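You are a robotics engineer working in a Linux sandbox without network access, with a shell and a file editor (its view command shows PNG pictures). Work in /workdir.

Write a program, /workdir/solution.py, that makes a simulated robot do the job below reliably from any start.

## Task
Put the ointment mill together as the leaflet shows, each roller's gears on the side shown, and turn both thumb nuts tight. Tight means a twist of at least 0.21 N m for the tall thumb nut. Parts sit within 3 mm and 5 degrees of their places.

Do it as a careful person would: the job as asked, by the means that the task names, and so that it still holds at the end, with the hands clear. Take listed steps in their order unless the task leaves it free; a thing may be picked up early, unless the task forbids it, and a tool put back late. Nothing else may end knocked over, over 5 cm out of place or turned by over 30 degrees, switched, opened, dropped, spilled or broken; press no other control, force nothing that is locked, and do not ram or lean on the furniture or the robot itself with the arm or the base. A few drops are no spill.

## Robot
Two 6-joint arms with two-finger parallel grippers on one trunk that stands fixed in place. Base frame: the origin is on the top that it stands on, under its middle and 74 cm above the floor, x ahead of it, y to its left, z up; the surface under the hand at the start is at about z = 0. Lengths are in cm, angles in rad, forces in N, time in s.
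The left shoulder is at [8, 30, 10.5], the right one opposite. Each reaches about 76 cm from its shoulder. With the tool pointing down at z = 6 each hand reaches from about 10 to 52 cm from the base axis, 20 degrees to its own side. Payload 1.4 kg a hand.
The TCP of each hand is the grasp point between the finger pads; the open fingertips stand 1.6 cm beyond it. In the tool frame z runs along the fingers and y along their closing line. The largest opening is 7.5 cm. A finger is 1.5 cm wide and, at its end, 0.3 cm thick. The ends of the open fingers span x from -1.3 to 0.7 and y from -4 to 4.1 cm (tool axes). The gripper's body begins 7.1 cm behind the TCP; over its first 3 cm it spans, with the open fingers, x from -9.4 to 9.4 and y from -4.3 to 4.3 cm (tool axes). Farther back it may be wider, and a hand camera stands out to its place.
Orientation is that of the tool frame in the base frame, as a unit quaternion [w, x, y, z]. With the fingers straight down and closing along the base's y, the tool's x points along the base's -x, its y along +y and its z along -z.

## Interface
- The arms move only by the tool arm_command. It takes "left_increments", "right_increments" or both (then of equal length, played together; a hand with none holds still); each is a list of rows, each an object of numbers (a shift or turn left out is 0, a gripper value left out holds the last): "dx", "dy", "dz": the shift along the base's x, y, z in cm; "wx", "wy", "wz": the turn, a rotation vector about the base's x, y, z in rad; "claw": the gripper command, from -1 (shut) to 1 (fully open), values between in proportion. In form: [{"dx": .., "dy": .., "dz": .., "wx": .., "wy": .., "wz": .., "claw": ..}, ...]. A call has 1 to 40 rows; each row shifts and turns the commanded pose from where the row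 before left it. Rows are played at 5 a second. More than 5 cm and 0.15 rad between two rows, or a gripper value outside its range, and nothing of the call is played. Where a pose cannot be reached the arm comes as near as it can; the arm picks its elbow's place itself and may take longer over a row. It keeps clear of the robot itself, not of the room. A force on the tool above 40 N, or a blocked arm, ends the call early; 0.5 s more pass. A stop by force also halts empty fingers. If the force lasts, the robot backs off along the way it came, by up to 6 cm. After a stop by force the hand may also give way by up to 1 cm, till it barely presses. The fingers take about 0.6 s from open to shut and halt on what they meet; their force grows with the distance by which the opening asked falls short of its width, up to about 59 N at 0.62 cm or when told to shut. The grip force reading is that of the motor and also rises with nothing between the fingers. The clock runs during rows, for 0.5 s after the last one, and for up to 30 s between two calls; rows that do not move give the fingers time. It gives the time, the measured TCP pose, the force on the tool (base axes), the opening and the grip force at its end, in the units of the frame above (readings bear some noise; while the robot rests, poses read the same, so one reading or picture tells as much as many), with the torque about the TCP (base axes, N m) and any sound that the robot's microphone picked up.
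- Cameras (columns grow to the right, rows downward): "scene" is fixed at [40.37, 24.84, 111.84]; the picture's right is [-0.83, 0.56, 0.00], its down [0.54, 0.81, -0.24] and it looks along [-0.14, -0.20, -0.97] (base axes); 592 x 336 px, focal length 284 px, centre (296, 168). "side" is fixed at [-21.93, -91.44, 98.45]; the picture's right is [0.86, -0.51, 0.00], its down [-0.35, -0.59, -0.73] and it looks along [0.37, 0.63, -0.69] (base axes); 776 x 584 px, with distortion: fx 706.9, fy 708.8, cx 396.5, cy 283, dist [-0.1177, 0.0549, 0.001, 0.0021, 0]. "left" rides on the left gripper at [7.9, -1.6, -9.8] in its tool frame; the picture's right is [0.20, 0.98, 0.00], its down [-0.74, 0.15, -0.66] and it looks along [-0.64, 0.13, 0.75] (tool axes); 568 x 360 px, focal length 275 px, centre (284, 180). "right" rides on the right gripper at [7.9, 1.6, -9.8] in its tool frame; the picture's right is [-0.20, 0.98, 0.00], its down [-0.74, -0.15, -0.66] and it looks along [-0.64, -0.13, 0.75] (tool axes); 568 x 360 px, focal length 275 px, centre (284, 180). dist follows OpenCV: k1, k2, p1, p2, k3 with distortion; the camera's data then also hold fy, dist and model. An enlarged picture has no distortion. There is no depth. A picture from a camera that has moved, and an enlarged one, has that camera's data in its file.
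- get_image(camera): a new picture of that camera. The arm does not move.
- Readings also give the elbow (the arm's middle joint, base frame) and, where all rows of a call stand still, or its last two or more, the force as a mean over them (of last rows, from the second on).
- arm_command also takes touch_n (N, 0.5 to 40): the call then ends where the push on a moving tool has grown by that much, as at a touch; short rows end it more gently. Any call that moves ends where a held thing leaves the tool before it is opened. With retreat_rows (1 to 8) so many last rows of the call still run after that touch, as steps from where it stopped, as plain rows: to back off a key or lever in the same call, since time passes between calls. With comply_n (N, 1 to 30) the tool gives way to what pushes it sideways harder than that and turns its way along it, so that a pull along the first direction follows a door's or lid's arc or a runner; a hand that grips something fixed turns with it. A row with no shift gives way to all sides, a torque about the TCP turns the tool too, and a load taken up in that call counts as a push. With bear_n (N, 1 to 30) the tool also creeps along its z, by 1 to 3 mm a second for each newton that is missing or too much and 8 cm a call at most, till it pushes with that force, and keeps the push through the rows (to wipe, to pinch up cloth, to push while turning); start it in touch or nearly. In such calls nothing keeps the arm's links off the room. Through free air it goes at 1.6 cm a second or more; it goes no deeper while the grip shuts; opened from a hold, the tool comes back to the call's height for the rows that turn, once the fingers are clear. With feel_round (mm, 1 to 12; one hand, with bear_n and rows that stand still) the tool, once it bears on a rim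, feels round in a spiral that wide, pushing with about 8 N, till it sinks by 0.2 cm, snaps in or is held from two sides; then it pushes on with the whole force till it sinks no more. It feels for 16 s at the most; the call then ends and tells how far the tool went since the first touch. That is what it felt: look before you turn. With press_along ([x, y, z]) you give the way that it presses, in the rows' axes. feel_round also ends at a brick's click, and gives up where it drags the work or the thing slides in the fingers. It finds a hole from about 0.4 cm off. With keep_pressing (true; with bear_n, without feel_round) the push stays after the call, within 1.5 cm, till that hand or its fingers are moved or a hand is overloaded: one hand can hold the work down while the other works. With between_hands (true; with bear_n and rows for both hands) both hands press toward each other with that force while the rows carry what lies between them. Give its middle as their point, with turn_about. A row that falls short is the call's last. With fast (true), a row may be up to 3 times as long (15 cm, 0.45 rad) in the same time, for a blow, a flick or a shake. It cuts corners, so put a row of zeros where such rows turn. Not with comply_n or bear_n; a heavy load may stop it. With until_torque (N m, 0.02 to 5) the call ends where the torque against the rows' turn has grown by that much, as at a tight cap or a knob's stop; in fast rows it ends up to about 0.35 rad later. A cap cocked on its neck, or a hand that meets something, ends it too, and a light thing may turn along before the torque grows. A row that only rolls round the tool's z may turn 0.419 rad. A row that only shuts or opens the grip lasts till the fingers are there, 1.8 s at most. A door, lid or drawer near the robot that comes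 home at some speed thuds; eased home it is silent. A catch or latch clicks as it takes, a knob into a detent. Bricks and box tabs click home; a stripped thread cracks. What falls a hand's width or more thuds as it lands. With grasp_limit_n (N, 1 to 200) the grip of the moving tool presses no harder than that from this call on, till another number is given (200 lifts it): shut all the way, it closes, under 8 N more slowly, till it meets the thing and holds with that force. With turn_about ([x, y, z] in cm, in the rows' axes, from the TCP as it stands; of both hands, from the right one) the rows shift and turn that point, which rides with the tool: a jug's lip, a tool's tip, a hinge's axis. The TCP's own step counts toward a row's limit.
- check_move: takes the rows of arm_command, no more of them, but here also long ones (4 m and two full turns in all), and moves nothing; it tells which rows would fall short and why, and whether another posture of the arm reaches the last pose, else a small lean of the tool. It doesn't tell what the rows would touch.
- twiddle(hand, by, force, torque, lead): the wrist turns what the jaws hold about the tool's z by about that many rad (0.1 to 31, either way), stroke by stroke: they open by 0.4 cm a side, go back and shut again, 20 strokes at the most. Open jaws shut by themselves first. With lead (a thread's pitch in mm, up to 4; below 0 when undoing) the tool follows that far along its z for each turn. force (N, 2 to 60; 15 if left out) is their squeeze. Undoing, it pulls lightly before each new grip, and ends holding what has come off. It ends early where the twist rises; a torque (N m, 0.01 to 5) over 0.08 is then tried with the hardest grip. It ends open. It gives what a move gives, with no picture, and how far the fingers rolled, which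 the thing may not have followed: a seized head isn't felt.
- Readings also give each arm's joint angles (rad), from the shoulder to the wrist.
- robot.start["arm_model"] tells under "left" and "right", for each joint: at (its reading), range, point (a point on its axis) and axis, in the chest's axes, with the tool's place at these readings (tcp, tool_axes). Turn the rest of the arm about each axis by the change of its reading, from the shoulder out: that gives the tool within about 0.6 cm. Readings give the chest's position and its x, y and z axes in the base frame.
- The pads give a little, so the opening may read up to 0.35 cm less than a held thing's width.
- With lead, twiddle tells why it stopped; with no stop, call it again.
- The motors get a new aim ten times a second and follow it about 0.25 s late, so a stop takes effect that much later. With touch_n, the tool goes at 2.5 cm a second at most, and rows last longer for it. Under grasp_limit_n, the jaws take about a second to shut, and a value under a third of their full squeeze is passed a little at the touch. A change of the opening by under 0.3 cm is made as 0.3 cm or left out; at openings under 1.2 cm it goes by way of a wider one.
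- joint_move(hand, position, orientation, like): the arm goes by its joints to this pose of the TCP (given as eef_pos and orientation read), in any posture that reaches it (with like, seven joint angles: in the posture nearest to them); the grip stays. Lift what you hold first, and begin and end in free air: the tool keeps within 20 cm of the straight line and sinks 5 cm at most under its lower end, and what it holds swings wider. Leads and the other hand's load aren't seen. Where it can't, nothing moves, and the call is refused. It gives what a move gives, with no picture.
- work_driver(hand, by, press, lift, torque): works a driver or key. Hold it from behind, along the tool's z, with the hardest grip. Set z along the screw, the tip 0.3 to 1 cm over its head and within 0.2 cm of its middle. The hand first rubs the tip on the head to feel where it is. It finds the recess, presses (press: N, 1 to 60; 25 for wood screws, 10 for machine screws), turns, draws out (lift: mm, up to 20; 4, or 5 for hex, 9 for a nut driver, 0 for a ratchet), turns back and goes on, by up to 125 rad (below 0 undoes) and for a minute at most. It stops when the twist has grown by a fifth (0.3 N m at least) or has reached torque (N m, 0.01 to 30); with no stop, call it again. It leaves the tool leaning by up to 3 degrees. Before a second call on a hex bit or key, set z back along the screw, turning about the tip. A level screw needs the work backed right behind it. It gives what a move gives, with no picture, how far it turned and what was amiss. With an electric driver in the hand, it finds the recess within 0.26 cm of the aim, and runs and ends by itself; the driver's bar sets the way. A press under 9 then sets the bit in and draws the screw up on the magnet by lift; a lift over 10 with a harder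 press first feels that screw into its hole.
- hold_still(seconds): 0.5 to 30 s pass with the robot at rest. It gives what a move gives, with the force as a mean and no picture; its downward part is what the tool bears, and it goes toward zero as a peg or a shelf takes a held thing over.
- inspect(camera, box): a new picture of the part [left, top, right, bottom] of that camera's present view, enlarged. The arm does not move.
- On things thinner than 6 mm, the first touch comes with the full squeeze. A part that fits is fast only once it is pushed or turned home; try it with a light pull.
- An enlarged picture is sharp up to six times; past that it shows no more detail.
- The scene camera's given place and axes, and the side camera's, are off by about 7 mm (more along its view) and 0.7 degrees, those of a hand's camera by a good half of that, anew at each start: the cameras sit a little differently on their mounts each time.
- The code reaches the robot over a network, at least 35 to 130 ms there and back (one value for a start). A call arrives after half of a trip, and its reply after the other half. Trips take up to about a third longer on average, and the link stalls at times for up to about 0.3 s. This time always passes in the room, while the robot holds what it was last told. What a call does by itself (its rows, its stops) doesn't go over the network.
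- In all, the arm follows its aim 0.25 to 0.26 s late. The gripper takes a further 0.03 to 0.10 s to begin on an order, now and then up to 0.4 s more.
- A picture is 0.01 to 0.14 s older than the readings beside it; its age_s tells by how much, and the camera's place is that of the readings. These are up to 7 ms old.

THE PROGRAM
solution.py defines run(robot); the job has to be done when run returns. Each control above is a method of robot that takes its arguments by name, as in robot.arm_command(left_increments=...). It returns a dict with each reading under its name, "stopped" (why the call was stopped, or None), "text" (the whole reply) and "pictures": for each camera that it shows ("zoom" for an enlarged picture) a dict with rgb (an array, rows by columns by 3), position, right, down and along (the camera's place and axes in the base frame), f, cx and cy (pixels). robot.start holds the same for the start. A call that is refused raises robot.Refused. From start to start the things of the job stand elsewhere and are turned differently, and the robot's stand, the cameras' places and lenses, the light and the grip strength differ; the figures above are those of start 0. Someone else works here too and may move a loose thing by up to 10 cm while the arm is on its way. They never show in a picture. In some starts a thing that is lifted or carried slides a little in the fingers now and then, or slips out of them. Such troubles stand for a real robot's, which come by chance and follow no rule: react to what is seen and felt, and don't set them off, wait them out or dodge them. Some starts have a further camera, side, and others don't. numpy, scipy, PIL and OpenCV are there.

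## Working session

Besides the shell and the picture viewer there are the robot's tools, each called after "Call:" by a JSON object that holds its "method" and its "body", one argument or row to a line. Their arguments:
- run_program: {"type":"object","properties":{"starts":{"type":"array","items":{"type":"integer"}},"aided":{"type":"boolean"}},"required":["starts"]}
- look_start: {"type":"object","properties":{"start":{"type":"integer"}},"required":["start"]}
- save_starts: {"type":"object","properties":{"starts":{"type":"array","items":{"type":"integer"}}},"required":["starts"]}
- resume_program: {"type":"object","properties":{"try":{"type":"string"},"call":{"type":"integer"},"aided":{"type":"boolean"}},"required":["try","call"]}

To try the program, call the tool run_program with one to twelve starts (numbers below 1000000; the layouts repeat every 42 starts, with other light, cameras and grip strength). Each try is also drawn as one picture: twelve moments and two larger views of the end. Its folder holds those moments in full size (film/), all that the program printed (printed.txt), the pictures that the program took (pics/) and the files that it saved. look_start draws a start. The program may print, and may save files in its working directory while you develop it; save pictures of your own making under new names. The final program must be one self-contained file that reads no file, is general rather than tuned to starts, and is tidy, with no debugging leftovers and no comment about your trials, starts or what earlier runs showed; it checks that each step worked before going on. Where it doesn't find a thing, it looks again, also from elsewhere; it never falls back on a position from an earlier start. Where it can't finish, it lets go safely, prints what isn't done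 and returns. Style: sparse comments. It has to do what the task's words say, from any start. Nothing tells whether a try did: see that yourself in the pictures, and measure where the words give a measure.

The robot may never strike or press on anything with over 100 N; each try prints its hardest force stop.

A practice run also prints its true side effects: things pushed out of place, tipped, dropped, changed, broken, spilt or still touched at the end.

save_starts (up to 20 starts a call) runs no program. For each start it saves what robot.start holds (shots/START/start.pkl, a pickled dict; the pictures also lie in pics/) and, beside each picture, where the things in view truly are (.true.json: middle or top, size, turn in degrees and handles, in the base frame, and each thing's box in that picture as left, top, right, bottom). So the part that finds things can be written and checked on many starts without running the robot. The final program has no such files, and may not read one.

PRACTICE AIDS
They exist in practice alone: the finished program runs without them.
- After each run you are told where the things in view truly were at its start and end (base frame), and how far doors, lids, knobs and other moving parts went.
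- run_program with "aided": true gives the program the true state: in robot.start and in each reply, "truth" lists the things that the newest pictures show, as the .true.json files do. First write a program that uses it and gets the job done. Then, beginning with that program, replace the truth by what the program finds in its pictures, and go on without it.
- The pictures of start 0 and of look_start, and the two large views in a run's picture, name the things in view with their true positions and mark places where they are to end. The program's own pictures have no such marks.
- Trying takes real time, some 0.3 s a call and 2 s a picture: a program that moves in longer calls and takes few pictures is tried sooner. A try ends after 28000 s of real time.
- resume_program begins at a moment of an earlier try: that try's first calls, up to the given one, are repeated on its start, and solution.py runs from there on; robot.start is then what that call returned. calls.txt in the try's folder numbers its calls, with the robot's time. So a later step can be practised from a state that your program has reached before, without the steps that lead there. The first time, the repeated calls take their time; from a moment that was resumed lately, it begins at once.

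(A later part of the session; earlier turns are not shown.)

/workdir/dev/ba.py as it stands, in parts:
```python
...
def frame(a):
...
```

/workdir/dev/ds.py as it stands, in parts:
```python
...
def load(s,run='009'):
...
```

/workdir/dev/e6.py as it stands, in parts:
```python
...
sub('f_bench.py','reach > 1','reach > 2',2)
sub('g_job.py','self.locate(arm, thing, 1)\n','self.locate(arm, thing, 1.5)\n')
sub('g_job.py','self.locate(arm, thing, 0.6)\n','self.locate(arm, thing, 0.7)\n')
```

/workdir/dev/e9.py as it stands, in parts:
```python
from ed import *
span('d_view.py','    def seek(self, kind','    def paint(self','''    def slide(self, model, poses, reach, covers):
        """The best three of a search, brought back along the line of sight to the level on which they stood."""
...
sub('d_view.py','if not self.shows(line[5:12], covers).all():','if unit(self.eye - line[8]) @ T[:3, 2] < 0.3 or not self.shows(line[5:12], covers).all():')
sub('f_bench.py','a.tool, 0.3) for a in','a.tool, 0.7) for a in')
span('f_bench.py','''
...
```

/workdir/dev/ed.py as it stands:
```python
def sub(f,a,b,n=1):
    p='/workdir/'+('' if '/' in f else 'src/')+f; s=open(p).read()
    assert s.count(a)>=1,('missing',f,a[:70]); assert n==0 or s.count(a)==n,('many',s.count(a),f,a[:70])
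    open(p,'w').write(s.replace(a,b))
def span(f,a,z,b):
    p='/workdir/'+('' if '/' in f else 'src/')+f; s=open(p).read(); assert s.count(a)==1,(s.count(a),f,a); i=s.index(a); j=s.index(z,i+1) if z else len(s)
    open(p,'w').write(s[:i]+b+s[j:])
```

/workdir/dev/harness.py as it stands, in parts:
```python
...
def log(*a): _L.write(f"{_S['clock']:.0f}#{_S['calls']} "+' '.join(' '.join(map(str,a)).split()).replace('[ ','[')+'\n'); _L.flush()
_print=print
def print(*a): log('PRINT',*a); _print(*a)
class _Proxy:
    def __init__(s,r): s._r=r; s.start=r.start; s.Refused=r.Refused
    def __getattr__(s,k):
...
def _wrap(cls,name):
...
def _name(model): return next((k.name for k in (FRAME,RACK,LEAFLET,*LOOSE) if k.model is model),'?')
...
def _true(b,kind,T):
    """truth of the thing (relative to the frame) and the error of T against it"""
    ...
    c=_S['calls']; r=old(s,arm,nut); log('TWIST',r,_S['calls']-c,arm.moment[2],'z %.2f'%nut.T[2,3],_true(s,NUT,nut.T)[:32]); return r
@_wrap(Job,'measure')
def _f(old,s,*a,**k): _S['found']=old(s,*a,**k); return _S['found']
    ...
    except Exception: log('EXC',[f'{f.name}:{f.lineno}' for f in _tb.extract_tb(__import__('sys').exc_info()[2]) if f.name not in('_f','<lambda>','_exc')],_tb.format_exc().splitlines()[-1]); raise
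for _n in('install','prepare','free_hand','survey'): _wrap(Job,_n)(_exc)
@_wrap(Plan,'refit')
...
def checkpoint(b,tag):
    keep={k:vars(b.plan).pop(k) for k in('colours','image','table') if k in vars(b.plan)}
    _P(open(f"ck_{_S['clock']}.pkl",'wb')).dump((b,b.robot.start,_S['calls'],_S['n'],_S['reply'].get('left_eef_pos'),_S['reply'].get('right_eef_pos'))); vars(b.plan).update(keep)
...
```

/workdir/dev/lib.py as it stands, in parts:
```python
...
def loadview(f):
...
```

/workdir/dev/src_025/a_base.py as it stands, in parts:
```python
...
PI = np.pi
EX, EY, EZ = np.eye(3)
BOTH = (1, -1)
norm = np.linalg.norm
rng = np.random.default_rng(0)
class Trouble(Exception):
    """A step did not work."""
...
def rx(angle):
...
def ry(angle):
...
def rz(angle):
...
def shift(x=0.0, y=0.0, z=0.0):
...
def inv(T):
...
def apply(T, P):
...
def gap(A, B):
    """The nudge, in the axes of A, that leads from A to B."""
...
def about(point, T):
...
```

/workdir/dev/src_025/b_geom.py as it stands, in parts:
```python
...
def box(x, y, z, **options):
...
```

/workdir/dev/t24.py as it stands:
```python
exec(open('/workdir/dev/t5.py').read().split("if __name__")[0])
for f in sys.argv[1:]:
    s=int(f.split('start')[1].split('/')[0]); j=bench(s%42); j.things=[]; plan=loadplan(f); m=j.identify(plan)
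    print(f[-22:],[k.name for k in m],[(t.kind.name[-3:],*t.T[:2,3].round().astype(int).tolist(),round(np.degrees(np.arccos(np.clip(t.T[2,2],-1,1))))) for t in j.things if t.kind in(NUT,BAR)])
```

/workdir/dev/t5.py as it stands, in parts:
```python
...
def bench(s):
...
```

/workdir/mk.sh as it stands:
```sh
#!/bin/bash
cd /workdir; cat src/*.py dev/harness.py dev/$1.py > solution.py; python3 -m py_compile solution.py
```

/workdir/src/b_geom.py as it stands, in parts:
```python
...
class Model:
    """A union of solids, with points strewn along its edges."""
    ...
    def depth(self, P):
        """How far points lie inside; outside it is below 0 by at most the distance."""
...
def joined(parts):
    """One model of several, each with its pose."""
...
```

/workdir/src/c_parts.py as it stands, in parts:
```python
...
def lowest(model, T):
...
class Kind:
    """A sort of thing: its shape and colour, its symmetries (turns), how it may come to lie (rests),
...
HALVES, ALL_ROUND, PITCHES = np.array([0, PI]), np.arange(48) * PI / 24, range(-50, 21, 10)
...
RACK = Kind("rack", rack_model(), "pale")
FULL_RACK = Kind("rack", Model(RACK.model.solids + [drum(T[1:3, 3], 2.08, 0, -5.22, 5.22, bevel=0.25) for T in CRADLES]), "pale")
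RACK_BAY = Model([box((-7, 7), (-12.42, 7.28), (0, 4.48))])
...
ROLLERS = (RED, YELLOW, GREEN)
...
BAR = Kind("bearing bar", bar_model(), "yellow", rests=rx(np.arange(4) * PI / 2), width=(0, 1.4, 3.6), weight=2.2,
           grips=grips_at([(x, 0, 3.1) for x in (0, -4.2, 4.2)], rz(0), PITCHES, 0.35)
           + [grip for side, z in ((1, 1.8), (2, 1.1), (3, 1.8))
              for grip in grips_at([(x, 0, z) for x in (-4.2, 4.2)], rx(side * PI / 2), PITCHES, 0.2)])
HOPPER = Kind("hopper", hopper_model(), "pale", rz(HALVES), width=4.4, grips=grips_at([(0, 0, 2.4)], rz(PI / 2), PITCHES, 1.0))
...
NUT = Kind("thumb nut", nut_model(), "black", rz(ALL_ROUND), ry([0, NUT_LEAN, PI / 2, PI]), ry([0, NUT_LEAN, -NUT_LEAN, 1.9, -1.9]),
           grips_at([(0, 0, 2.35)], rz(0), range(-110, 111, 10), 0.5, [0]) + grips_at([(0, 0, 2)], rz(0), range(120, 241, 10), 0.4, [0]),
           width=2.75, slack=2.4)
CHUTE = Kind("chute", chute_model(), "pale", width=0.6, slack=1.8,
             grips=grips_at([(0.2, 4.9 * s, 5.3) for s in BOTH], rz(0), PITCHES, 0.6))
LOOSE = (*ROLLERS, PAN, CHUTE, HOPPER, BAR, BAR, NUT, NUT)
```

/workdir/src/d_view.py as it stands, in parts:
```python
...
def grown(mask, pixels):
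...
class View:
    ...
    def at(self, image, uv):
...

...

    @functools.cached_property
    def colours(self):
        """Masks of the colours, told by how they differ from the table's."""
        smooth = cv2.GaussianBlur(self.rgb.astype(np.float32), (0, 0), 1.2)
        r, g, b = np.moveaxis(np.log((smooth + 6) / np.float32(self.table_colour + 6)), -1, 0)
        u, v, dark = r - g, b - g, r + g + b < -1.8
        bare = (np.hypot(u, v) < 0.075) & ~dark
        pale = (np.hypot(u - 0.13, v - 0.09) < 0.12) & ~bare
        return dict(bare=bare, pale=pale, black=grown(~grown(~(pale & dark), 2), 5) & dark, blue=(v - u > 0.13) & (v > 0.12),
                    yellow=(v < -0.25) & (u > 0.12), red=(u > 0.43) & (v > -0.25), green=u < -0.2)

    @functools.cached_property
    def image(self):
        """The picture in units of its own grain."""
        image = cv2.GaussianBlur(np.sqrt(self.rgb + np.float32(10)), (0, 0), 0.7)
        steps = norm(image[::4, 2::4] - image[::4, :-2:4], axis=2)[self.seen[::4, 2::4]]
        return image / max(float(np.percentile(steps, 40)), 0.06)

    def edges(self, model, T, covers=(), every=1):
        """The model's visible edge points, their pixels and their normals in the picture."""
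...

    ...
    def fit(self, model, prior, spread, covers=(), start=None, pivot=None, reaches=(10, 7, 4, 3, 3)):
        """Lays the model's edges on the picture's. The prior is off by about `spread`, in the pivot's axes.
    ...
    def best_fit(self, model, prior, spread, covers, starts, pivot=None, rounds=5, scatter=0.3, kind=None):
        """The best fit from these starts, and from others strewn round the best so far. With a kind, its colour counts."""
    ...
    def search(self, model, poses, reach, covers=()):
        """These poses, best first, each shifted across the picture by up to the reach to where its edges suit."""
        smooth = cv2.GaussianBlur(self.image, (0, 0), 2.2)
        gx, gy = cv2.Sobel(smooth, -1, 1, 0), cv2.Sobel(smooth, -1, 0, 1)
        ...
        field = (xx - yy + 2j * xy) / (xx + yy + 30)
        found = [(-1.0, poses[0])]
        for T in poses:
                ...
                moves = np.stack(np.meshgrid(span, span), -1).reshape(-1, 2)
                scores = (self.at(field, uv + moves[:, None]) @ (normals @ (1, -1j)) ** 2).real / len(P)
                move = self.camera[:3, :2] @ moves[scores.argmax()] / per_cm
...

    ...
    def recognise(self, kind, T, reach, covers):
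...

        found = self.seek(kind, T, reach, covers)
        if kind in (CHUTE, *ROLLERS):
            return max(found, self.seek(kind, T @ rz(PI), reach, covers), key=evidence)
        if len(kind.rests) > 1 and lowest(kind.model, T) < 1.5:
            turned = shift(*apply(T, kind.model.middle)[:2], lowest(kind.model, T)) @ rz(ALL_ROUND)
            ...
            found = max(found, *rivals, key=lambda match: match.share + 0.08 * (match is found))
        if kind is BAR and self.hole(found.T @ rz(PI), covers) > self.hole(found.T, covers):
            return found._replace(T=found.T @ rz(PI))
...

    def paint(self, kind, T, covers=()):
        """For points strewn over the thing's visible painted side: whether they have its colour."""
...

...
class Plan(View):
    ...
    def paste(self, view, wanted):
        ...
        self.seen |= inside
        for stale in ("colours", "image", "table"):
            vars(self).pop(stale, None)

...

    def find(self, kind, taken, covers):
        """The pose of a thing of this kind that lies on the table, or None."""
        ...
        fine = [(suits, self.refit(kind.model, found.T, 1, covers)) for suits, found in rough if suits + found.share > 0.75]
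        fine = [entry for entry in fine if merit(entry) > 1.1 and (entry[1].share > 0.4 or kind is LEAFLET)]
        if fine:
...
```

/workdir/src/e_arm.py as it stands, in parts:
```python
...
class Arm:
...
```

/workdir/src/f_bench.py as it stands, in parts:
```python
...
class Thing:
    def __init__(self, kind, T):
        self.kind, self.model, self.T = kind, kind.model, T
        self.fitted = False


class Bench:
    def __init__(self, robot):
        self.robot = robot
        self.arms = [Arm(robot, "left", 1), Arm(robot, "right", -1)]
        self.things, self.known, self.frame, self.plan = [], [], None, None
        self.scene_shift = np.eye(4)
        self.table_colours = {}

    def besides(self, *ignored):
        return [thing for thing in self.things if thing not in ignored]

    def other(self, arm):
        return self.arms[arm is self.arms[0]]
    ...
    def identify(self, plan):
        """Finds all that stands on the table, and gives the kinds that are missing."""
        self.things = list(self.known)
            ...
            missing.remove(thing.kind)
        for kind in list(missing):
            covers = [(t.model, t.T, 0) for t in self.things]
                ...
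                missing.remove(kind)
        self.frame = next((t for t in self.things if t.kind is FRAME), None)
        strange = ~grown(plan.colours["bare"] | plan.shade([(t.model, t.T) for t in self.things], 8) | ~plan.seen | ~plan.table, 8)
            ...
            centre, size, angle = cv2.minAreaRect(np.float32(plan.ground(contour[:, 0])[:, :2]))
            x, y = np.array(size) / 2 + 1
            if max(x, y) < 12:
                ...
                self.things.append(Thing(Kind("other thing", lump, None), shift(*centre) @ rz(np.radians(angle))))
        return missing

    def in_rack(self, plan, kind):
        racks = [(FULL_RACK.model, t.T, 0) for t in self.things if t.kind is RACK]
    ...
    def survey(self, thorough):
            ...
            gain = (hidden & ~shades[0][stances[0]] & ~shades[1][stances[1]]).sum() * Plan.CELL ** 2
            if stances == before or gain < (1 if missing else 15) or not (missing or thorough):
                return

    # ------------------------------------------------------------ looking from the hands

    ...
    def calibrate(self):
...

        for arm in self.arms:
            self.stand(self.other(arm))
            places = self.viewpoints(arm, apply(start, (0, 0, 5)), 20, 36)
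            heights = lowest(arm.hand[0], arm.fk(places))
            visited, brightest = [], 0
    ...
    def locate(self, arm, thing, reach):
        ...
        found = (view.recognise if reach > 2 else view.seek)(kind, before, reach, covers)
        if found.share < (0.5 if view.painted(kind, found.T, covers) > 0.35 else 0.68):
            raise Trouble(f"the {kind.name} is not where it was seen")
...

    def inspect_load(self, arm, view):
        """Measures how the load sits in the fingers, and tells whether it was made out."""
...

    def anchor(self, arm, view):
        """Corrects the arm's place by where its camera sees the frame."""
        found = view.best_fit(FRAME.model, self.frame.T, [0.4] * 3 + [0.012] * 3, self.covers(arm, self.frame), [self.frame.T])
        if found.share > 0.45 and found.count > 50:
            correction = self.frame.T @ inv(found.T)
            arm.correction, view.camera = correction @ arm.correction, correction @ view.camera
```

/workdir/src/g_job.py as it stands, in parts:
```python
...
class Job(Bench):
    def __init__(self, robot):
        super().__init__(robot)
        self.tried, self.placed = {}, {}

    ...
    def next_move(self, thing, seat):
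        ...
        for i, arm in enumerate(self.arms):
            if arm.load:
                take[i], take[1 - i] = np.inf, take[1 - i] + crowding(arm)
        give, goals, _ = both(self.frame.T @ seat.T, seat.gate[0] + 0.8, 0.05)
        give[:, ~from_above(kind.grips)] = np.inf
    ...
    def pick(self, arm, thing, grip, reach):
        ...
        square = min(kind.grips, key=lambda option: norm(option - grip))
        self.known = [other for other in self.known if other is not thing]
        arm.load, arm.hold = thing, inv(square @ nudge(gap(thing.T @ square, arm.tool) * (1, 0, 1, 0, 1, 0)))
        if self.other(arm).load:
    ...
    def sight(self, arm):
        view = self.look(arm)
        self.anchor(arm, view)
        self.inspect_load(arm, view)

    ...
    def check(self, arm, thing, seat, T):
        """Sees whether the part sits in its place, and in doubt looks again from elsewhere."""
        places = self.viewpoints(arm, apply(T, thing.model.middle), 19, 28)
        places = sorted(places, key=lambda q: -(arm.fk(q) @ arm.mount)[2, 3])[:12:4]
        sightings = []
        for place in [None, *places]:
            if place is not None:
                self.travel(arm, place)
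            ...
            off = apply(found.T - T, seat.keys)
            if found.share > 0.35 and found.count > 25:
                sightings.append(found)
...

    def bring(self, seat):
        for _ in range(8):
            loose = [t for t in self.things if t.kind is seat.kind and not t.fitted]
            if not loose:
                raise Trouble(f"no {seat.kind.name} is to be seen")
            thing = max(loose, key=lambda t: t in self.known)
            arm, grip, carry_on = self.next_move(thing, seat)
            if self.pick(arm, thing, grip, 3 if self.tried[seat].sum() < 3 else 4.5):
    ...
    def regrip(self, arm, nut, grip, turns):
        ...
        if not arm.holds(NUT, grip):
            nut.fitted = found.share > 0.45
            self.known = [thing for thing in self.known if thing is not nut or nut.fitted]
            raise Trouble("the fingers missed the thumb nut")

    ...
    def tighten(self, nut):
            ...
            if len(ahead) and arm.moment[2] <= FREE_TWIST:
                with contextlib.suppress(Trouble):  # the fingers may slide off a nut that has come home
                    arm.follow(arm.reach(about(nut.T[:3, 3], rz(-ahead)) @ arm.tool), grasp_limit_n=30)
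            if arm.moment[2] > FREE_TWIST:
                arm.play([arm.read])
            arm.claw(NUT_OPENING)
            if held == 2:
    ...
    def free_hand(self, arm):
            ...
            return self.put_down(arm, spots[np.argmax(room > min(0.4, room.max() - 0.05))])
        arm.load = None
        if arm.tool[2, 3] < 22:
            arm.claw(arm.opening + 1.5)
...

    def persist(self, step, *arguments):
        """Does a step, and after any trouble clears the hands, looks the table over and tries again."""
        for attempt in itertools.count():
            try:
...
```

```bash
cd /workdir; python3 - <<'E'
import glob,re,collections,numpy as np
C=collections.defaultdict(list)
for d in glob.glob('/workdir/runs/02[57]*'):
    L=open(d+'/log.txt').read().splitlines()
    for p,l in zip(L,L[1:]):
        m=re.search(r'q(\d+) n(\d+) p(\d+)',p)
        if ' CHECK ' in l and m: C[l.split()[2]].append(list(map(int,m.groups())))
for k,v in C.items(): v=np.array(v); print(k,'q',np.sort(v[:,0])[:4],'p',np.sort(v[:,2])[:4],'q at low p',v[v[:,2]<36,0][:8])
E
cd dev; cat > e1.py <<'E'
exec(open('ed.py').read())
# anchoring
span('f_bench.py','    def anchor(self','','''    def anchor(self, arm, view):
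        """Corrects the arm's place by where its camera sees the frame and the parts that sit snugly on it."""
        parts = [self.frame] + [t for t in self.things if t.fitted and t.kind in (BAR, HOPPER)]
        model, covers, T = landmark(*parts), self.covers(arm, *parts), self.frame.T
        found = view.best_fit(model, T, [0.4] * 3 + [0.012] * 3, covers, [T, *view.search(model, [T], 1, covers)])
        if found.share > 0.45 and found.count > 50:
            correction = T @ inv(found.T)
            arm.correction, view.camera = correction @ arm.correction, correction @ view.camera

    def overviews(self, arm, target, near, far):
        """Views of a place on the mill from up to three sides."""
        places = sorted(self.viewpoints(arm, target, near, far), key=lambda q: -(arm.fk(q) @ arm.mount)[2, 3])
        for place in places[:12:4]:
            self.travel(arm, place)
            yield self.look(arm)

    def hunt(self, arm, thing):
        """Looks for a thing that has fallen on the mill or against it, round where it was last held."""
        kind, model, middle = thing.kind, thing.model, apply(thing.T, thing.model.middle)
        P = np.vstack([apply(t.T, t.model.skin) for t in self.known])
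        places = rng.normal(middle[:2], 3, (2500, 2))
        levels = [P[norm(P[:, :2] - place, axis=1) < 0.4 * model.radius + 0.6, 2].max(initial=1) - 1 for place in places]
        rests, ways = rng.choice(kind.rests, 2500), rng.normal(0, (0.2, 0.2, 3 if kind is NUT else 0.4), (2500, 3)).T
        turned = rx(ways[0]) @ ry(ways[1]) @ rz(ways[2] + np.arctan2(thing.T[1, 0], thing.T[0, 0])) @ rests @ shift(*-model.middle)
        poses = shift(*places.T, levels - lowest(model, turned)) @ turned
        self.things.append(lump(*middle[:2], 0, [model.radius + 2] * 2, max(levels) + 4))
        sights = []
        for view in self.overviews(arm, np.r_[middle[:2], np.median(levels)], 22, 32):
            self.anchor(arm, view)
            sights.append((view, self.covers(arm)))
        self.things.pop()
        found = []
        for first, (view, covers) in enumerate(sights):
            view.mute(kind, covers)
            for T in view.search(model, poses[first::len(sights)], 3.5)[:15]:
                for other, hidden in (sights * 3)[first:][:2 * len(sights)]:
                    T = other.fit(model, T, [0.7] * 3 + [0.15] * 3, hidden).T
                _, shares, counts = zip(*(other.fit(model, T, [0.15] * 3 + [0.02] * 3, hidden) for other, hidden in sights))
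                if max(t.model.depth(apply(inv(t.T) @ T, model.skin)).max() for t in self.known) < 0.45:
                    found.append((np.dot(shares, counts) / (sum(counts) + 20), T))
        share, thing.T = max(found, key=lambda entry: entry[0], default=(0, thing.T))
        if share < 0.55:
            raise Trouble(f"no {kind.name} is to be seen")
        self.things.append(thing)


''')
sub('f_bench.py','''        self.fitted = False


''','''        self.fitted = False


def lump(x, y, turn, half, height):
    """Something unknown that has to be kept clear of."""
    return Thing(Kind("other thing", Model([box(*np.outer(half, BOTH), (0, height))]), None), shift(x, y) @ rz(turn))


@functools.lru_cache(None)
def landmark(frame, *parts):
    return joined([(thing.model, inv(frame.T) @ thing.T) for thing in (frame, *parts)])


''')
span('f_bench.py','            x, y = np.array(size) / 2 + 1','        return missing','''            half = np.array(size) / 2 + 1
            if half.max() < 12:
                self.things.append(lump(*centre, np.radians(angle), half, min(14, 2.5 * half.min())))
''')
# doubtful finds
span('f_bench.py','        for kind in list(missing):','        self.frame = next(','''        missing = [kind for kind in missing if not self.spot(plan, kind, 1.1)]
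        for kind in missing:
            if kind.colour not in ("pale", "blue"):
                self.spot(plan, kind, 0.95)
''')
sub('f_bench.py','    def in_rack(self','''    def spot(self, plan, kind, least):
        """Adds a thing of this kind if the plan shows one with at least that merit."""
        covers = [(t.model, t.T, 0) for t in self.things]
        T = self.in_rack(plan, kind) if kind in ROLLERS else None
        if T is None:
            taken = [(RACK_BAY if kind is NUT and t.kind is RACK else t.model, t.T) for t in self.things]
            T = plan.find(FULL_RACK if kind is RACK else kind, plan.shade(taken, 3), covers, least)
        if T is not None:
            on_rack = any(model is RACK.model and model.depth(apply(inv(at) @ T, [0.15 * EZ]))[0] > 0 for model, at, _ in covers)
            self.things.append(Thing(kind, shift(z=0.45 * on_rack) @ T))
        return T is not None

    def in_rack(self''')
sub('f_bench.py','and gives the kinds that are missing.','and gives the kinds that are missing or doubtful.')
sub('d_view.py','def find(self, kind, taken, covers):','def find(self, kind, taken, covers, least):')
sub('d_view.py','merit(entry) > 1.1 and','merit(entry) > least and')
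# field
span('d_view.py','        smooth = cv2.GaussianBlur(self.image, (0, 0), 2.2)','        found = [(-1.0','')
sub('d_view.py','self.at(field, uv + moves','self.at(self.slopes, uv + moves')
sub('d_view.py','''    def edges(self, model''','''    @functools.cached_property
    def slopes(self):
        """The direction of the edges at each pixel, as a complex number of twice the angle."""
        smooth = cv2.GaussianBlur(self.image, (0, 0), 2.2)
        gx, gy = cv2.Sobel(smooth, -1, 1, 0), cv2.Sobel(smooth, -1, 0, 1)
        xx, xy, yy = (gx * gx).sum(2), (gx * gy).sum(2), (gy * gy).sum(2)
        return (xx - yy + 2j * xy) / (xx + yy + 30)

    def mute(self, kind, covers):
        """Keeps searches off the edges that the covers account for, and off those far from the kind's colour."""
        uv = np.int32(np.vstack([self.edges(model, T, covers)[1] for model, T, _ in covers]))
        known = np.zeros_like(self.seen)
        known[uv[:, 1], uv[:, 0]] = True
        self.slopes *= ~grown(known, 3) & ~grown(self.fingers, 5) & (grown(self.colours[kind.colour], 6) | (kind not in (BAR, NUT)))

    def edges(self, model''')
sub('d_view.py','("colours", "image", "table")','("colours", "image", "slopes", "table")')
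sub('dev/harness.py',"('colours','image','table')","('colours','image','slopes','table')")
# flips
span('d_view.py','        found = self.seek(kind, T, reach, covers)\n        if kind in (CHUTE','        if len(kind.rests) > 1 and','''        found = self.seek(kind, T, reach, covers)
        if kind in (BAR, CHUTE, *ROLLERS):
            found = max(found, self.seek(kind, T @ rz(PI), reach, covers), key=evidence)
''')
span('d_view.py','        if kind is BAR and self.hole(found.T','    def paint(self','''        if kind is BAR:
            return found._replace(T=max(found.T @ rz(HALVES), key=lambda way: self.hole(way, covers) + 0.001 * way[:, 0] @ T[:, 0]))
        return found

''')
span('f_bench.py','        if found.share < (0.5 if','    def inspect_load','''        if found.share < (0.5 if reach < 1 or view.painted(kind, found.T, covers) > 0.35 else 0.68):
            self.forget(thing)
            raise Trouble(f"the {kind.name} is not where it was seen")
        thing.T, giver, turned = found.T, self.other(arm), norm(gap(before, found.T)[3:]) > 0.5
        if turned and giver.load is thing:
            giver.hold = giver.hold @ rz(PI)
        return not turned and norm(apply(found.T - before, kind.model.corners), axis=1).max() < 3

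''')
sub('f_bench.py','''    def other(self, arm):''','''    def forget(self, thing):
        self.known = [other for other in self.known if other is not thing]

    def other(self, arm):''')
sub('g_job.py','        self.known = [other for other in self.known if other is not thing]\n','        self.forget(thing)\n        self.handled = arm, thing\n')
sub('g_job.py','''            nut.fitted = found.share > 0.45
            self.known = [thing for thing in self.known if thing is not nut or nut.fitted]
''','''            if found.share <= 0.45:
                nut.fitted = False
                self.forget(nut)
''')
sub('g_job.py','self.tried, self.placed = {}, {}','self.tried, self.placed, self.handled = {}, {}, None')
span('g_job.py','        places = self.viewpoints(arm, apply(T','            self.anchor(arm, view)\n            found = view.best_fit(thing','''        sightings = []
        for view in itertools.chain([self.look(arm)], self.overviews(arm, apply(T, thing.model.middle), 19, 28)):
''')
sub('g_job.py','''            if found.share > 0.35 and found.count > 25:''','''            if found.count > 25 and found.share > (0.55 if thing.kind is NUT else 0.35):''')
sub('g_job.py','''            loose = [t for t in self.things if t.kind is seat.kind and not t.fitted]
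            if not loose:
                raise Trouble(f"no {seat.kind.name} is to be seen")
            thing = max(loose, key=lambda t: t in self.known)
''','''            thing = self.choose(seat.kind)
''')
sub('g_job.py','''    def bring(self, seat):''','''    def choose(self, kind):
        """The thing of this kind to take next; one that lies in the mill's way comes first."""
        things = [t for t in self.things if t.kind is kind]
        if self.handled and self.handled[1].kind is kind and len(things) < LOOSE.count(kind) and not self.handled[1].fitted:
            self.hunt(*self.handled)
        loose = [t for t in self.things if t.kind is kind and not t.fitted]
        if not loose:
            raise Trouble(f"no {kind.name} is to be seen")
        return max(loose, key=lambda t: lowest(t.model, t.T) > 2)

    def bring(self, seat):''')
span('f_bench.py','        share, thing.T = max(found','\n\n\n','''        share, T = max(found, key=lambda entry: entry[0], default=(0, None))
        if share > 0.55:
            thing.T = T
            self.things.append(thing)''')
sub('g_job.py','''        arm.load = None
        if arm.tool[2, 3] < 22:''','''        if arm.load:
            arm.load.T, arm.load = arm.tool @ arm.hold, None
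        if arm.tool[2, 3] < 22:''')
sub('g_job.py','''                    arm.follow(arm.reach(about(nut.T[:3, 3], rz(-ahead)) @ arm.tool), grasp_limit_n=30)''',
'''                    pressed = shift(z=-0.3 * np.minimum(ahead, 1)) @ about(nut.T[:3, 3], rz(-ahead))
                    arm.follow(arm.reach(pressed @ arm.tool), grasp_limit_n=30)''')
sub('dev/harness.py',"@_wrap(Job,'measure')",'''@_wrap(Bench,'hunt')
def _f(old,s,arm,thing):
    T0=thing.T; t0=_tm.process_time(); n=_S['n']; _S['hunt']=[]
    try: old(s,arm,thing)
    finally:
        _S['depth']=0; V=_S.pop('hunt')
        _pk.dump(dict(kind=thing.kind.name,T0=T0,T=thing.T,known=[(t.kind.name,t.T) for t in s.known],truth=_S['truth'],side=arm.side,opening=arm.opening,
            views=[(cv2.imencode('.png',v.rgb)[1],v.camera,v.table_colour,[(_name(m),X,g) for m,X,g in c]) for v,c in V]),open(f'hunt{n:03d}.pkl','wb'))
        for v,c in V: v.fit(thing.model,thing.T,[.01]*3+[.001]*3,c)
        log('HUNT',n,thing.kind.name,thing in s.things,f'{_tm.process_time()-t0:.0f}s tilt',round(np.degrees(np.arccos(np.clip(thing.T[2,2],-1,1)))),_true(s,thing.kind,thing.T))
@_wrap(View,'mute')
def _f(old,s,kind,covers): _S['depth']=1; _S['hunt'].append((s,covers)); old(s,kind,covers)
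@_wrap(Job,'measure')''')
E
python3 e1.py; cat > x5.py <<'E'
def main(robot,b):
    R=np.random.default_rng(int(abs(sum(robot.start['left_eef_pos'])+robot.start['pictures']['scene']['position'][0])*1000))
    drop=[{0,4,6,9},{1,5,6,7},{3,4,6,8},{2,5,6,9},{4,5,6,7}][R.integers(5)]; log('DROPS',drop)
    old=Job.fit_in
    def fit_in(s,seat,arm,T):
        i=SEATS.index(seat)
        if i not in drop: return old(s,seat,arm,T)
        drop.remove(i)
        G=shift(*(seat.approach+R.normal(0,(2,2,.3),(60,3))).T)@T@rz(R.normal(0,.3,60))@inv(arm.hold); q=arm.reach(G)
        s.travel(arm,q[np.argmax((arm.reserve(q)>0)&(s.clearance(arm,q,coarse=True)>1.2))]); log('DROP',seat.kind.name)
        arm.claw(arm.opening+1.5); arm.claw(0); raise Trouble('dropped on purpose')
    Job.fit_in=fit_in
    def persist(s,step,*a):
        for attempt in range(5):
            try:
                if attempt:
                    for arm in s.arms: s.free_hand(arm)
                    s.survey(thorough=attempt>1)
                return step(*a)
            except Exception:
                if attempt==4: raise
    b=Job(robot); b.persist(b.prepare)
    for i,seat in enumerate(SEATS):
        b.done=i; b.tried.clear(); b.placed.clear(); b.arms[0].rest(); checkpoint(b,i)
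        persist(b,b.bring,seat)
    log('DONE')
_wrap(Job,'bring')(_exc)
E
cd ..; ./mk.sh x5; cat > dev/t27.py <<'E'
exec(open('/workdir/dev/t5.py').read().split("if __name__")[0])
j=bench(3); j.known=[j.frame]; v=loadview('/workdir/runs/027_start146/v174.pkl'); th=next(t for t in j.things if t.kind is BAR); j.things.remove(th); th.T=shift(z=14)@j.frame.T
j.overviews=lambda *a:[v,v]; t0=time.time(); j.hunt(j.arms[0],th); print(time.time()-t0)
E
python3 dev/t27.py; python3 dev/t24.py runs/027_start147/plan076.pkl
```

```text
drip q [62 69 73 74] p [86 88 92 93] q at low p []
red q [78 79 79 79] p [71 74 74 74] q at low p []
yellow q [74 76 77 78] p [38 40 42 50] q at low p []
green q [76 77 80 81] p [12 14 14 16] q at low p [82 84 81 87 89 87 77 86]
bearing q [74 74 74 74] p [32 37 39 40] q at low p [83]
hopper q [80 81 81 82] p [97 98 98 98] q at low p []
thumb q [37 68 73 73] p [ 1 78 82 85] q at low p [37]
chute q [81 82 82 83] p [92 95 96 98] q at low p []
9.181936502456665
7_start147/plan076.pkl ['frame', 'green roller', 'drip pan', 'bearing bar'] [('bar', 19, -4, 90), ('nut', 52, 57, 0), ('nut', 37, 64, 0), ('bar', 35, -22, 0)]
```

```bash
cd /workdir/dev; cat > e1.py <<'E'
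exec(open('ed.py').read())
sub('g_job.py','found.count > 25 and found.share > (0.55 if thing.kind is NUT else 0.35)','found.share > 0.5 and found.count > 25')
span('g_job.py','    def choose(self','    def bring(self','')
sub('g_job.py','''            thing = self.choose(seat.kind)
''','''            loose = [t for t in self.things if t.kind is seat.kind and not t.fitted]
            if not loose:
                raise Trouble(f"no {seat.kind.name} is to be seen")
            thing = self.handled if self.handled in loose else loose[0]
''')
sub('g_job.py','self.handled = arm, thing','self.handled = thing')
sub('g_job.py','''                    for arm in self.arms:
                        self.free_hand(arm)
                    self.survey(thorough=attempt > 1)
''','''                    self.regroup(thorough=attempt > 1)
''')
sub('g_job.py','''    def persist(self, step, *arguments):
        """Does a step, and after any trouble clears the hands, looks the table over and tries again."""
''','''    def regroup(self, thorough):
        """Clears the hands and finds out anew where everything is."""
        for arm in self.arms:
            self.free_hand(arm)
        missing, lost = self.survey(thorough), self.handled
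        if lost and lost not in self.known and (thorough or lost.kind in missing):
            self.hunt(lost)

    def persist(self, step, *arguments):
''')
sub('f_bench.py','''    def hunt(self, arm, thing):''','''    def hunt(self, thing):''')
sub('f_bench.py','''        sights = []
        for view in self.overviews''','''        arm, sights = self.arms[int(middle[1] < 0)], []
        for view in self.overviews''')
sub('f_bench.py','''or not (missing or thorough):
                return
''','''or not (missing or thorough):
                break
        return missing
''')
sub('f_bench.py','''            thing.T = T
            self.things.append(thing)''','''            thing.T = T
            twins = [t for t in self.besides(*self.known) if t.model.depth(apply(inv(t.T) @ T, model.skin)).max() > 0
                     and (t.kind is kind or not t.kind.colour)]
            self.things = self.besides(*twins) + [thing]''')
sub('f_bench.py','sights.append((view, self.covers(arm)))','sights.append((view, self.covers(arm, *(t for t in self.besides(*self.known) if t.kind is kind))))')
sub('dev/x5.py','''                if attempt:
                    for arm in s.arms: s.free_hand(arm)
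                    s.survey(thorough=attempt>1)
''','''                if attempt: s.regroup(attempt>1)
''')
sub('dev/harness.py','def _f(old,s,arm,thing):\n    T0=thing.T;','def _f(old,s,thing):\n    arm=s.arms[int(apply(thing.T,thing.model.middle)[1]<0)]; T0=thing.T;')
sub('dev/harness.py','try: old(s,arm,thing)\n','try: old(s,thing)\n')
sub('dev/t27.py','j.arms[0],th','th')
E
python3 e1.py; cd ..; python3 dev/t27.py; sed -i "s/for _n in('install','prepare','free_hand','survey')/for _n in('install','prepare','regroup')/" dev/harness.py; ./mk.sh x5
```

```text
9.418113708496094
```

```bash
cd /workdir/dev; cat > e1.py <<'E'
exec(open('ed.py').read())
span('f_bench.py','        for view in self.overviews(arm, np.r_','        self.things.pop()','''        with contextlib.suppress(Trouble):
            for view in self.overviews(arm, np.r_[middle[:2], np.median(levels)], 22, 32):
                self.anchor(arm, view)
                sights.append((view, self.covers(arm, *(t for t in self.besides(*self.known) if t.kind is kind))))
''')
E
python3 e1.py; cd ..; ./mk.sh x5
```

```text
(no output)
```

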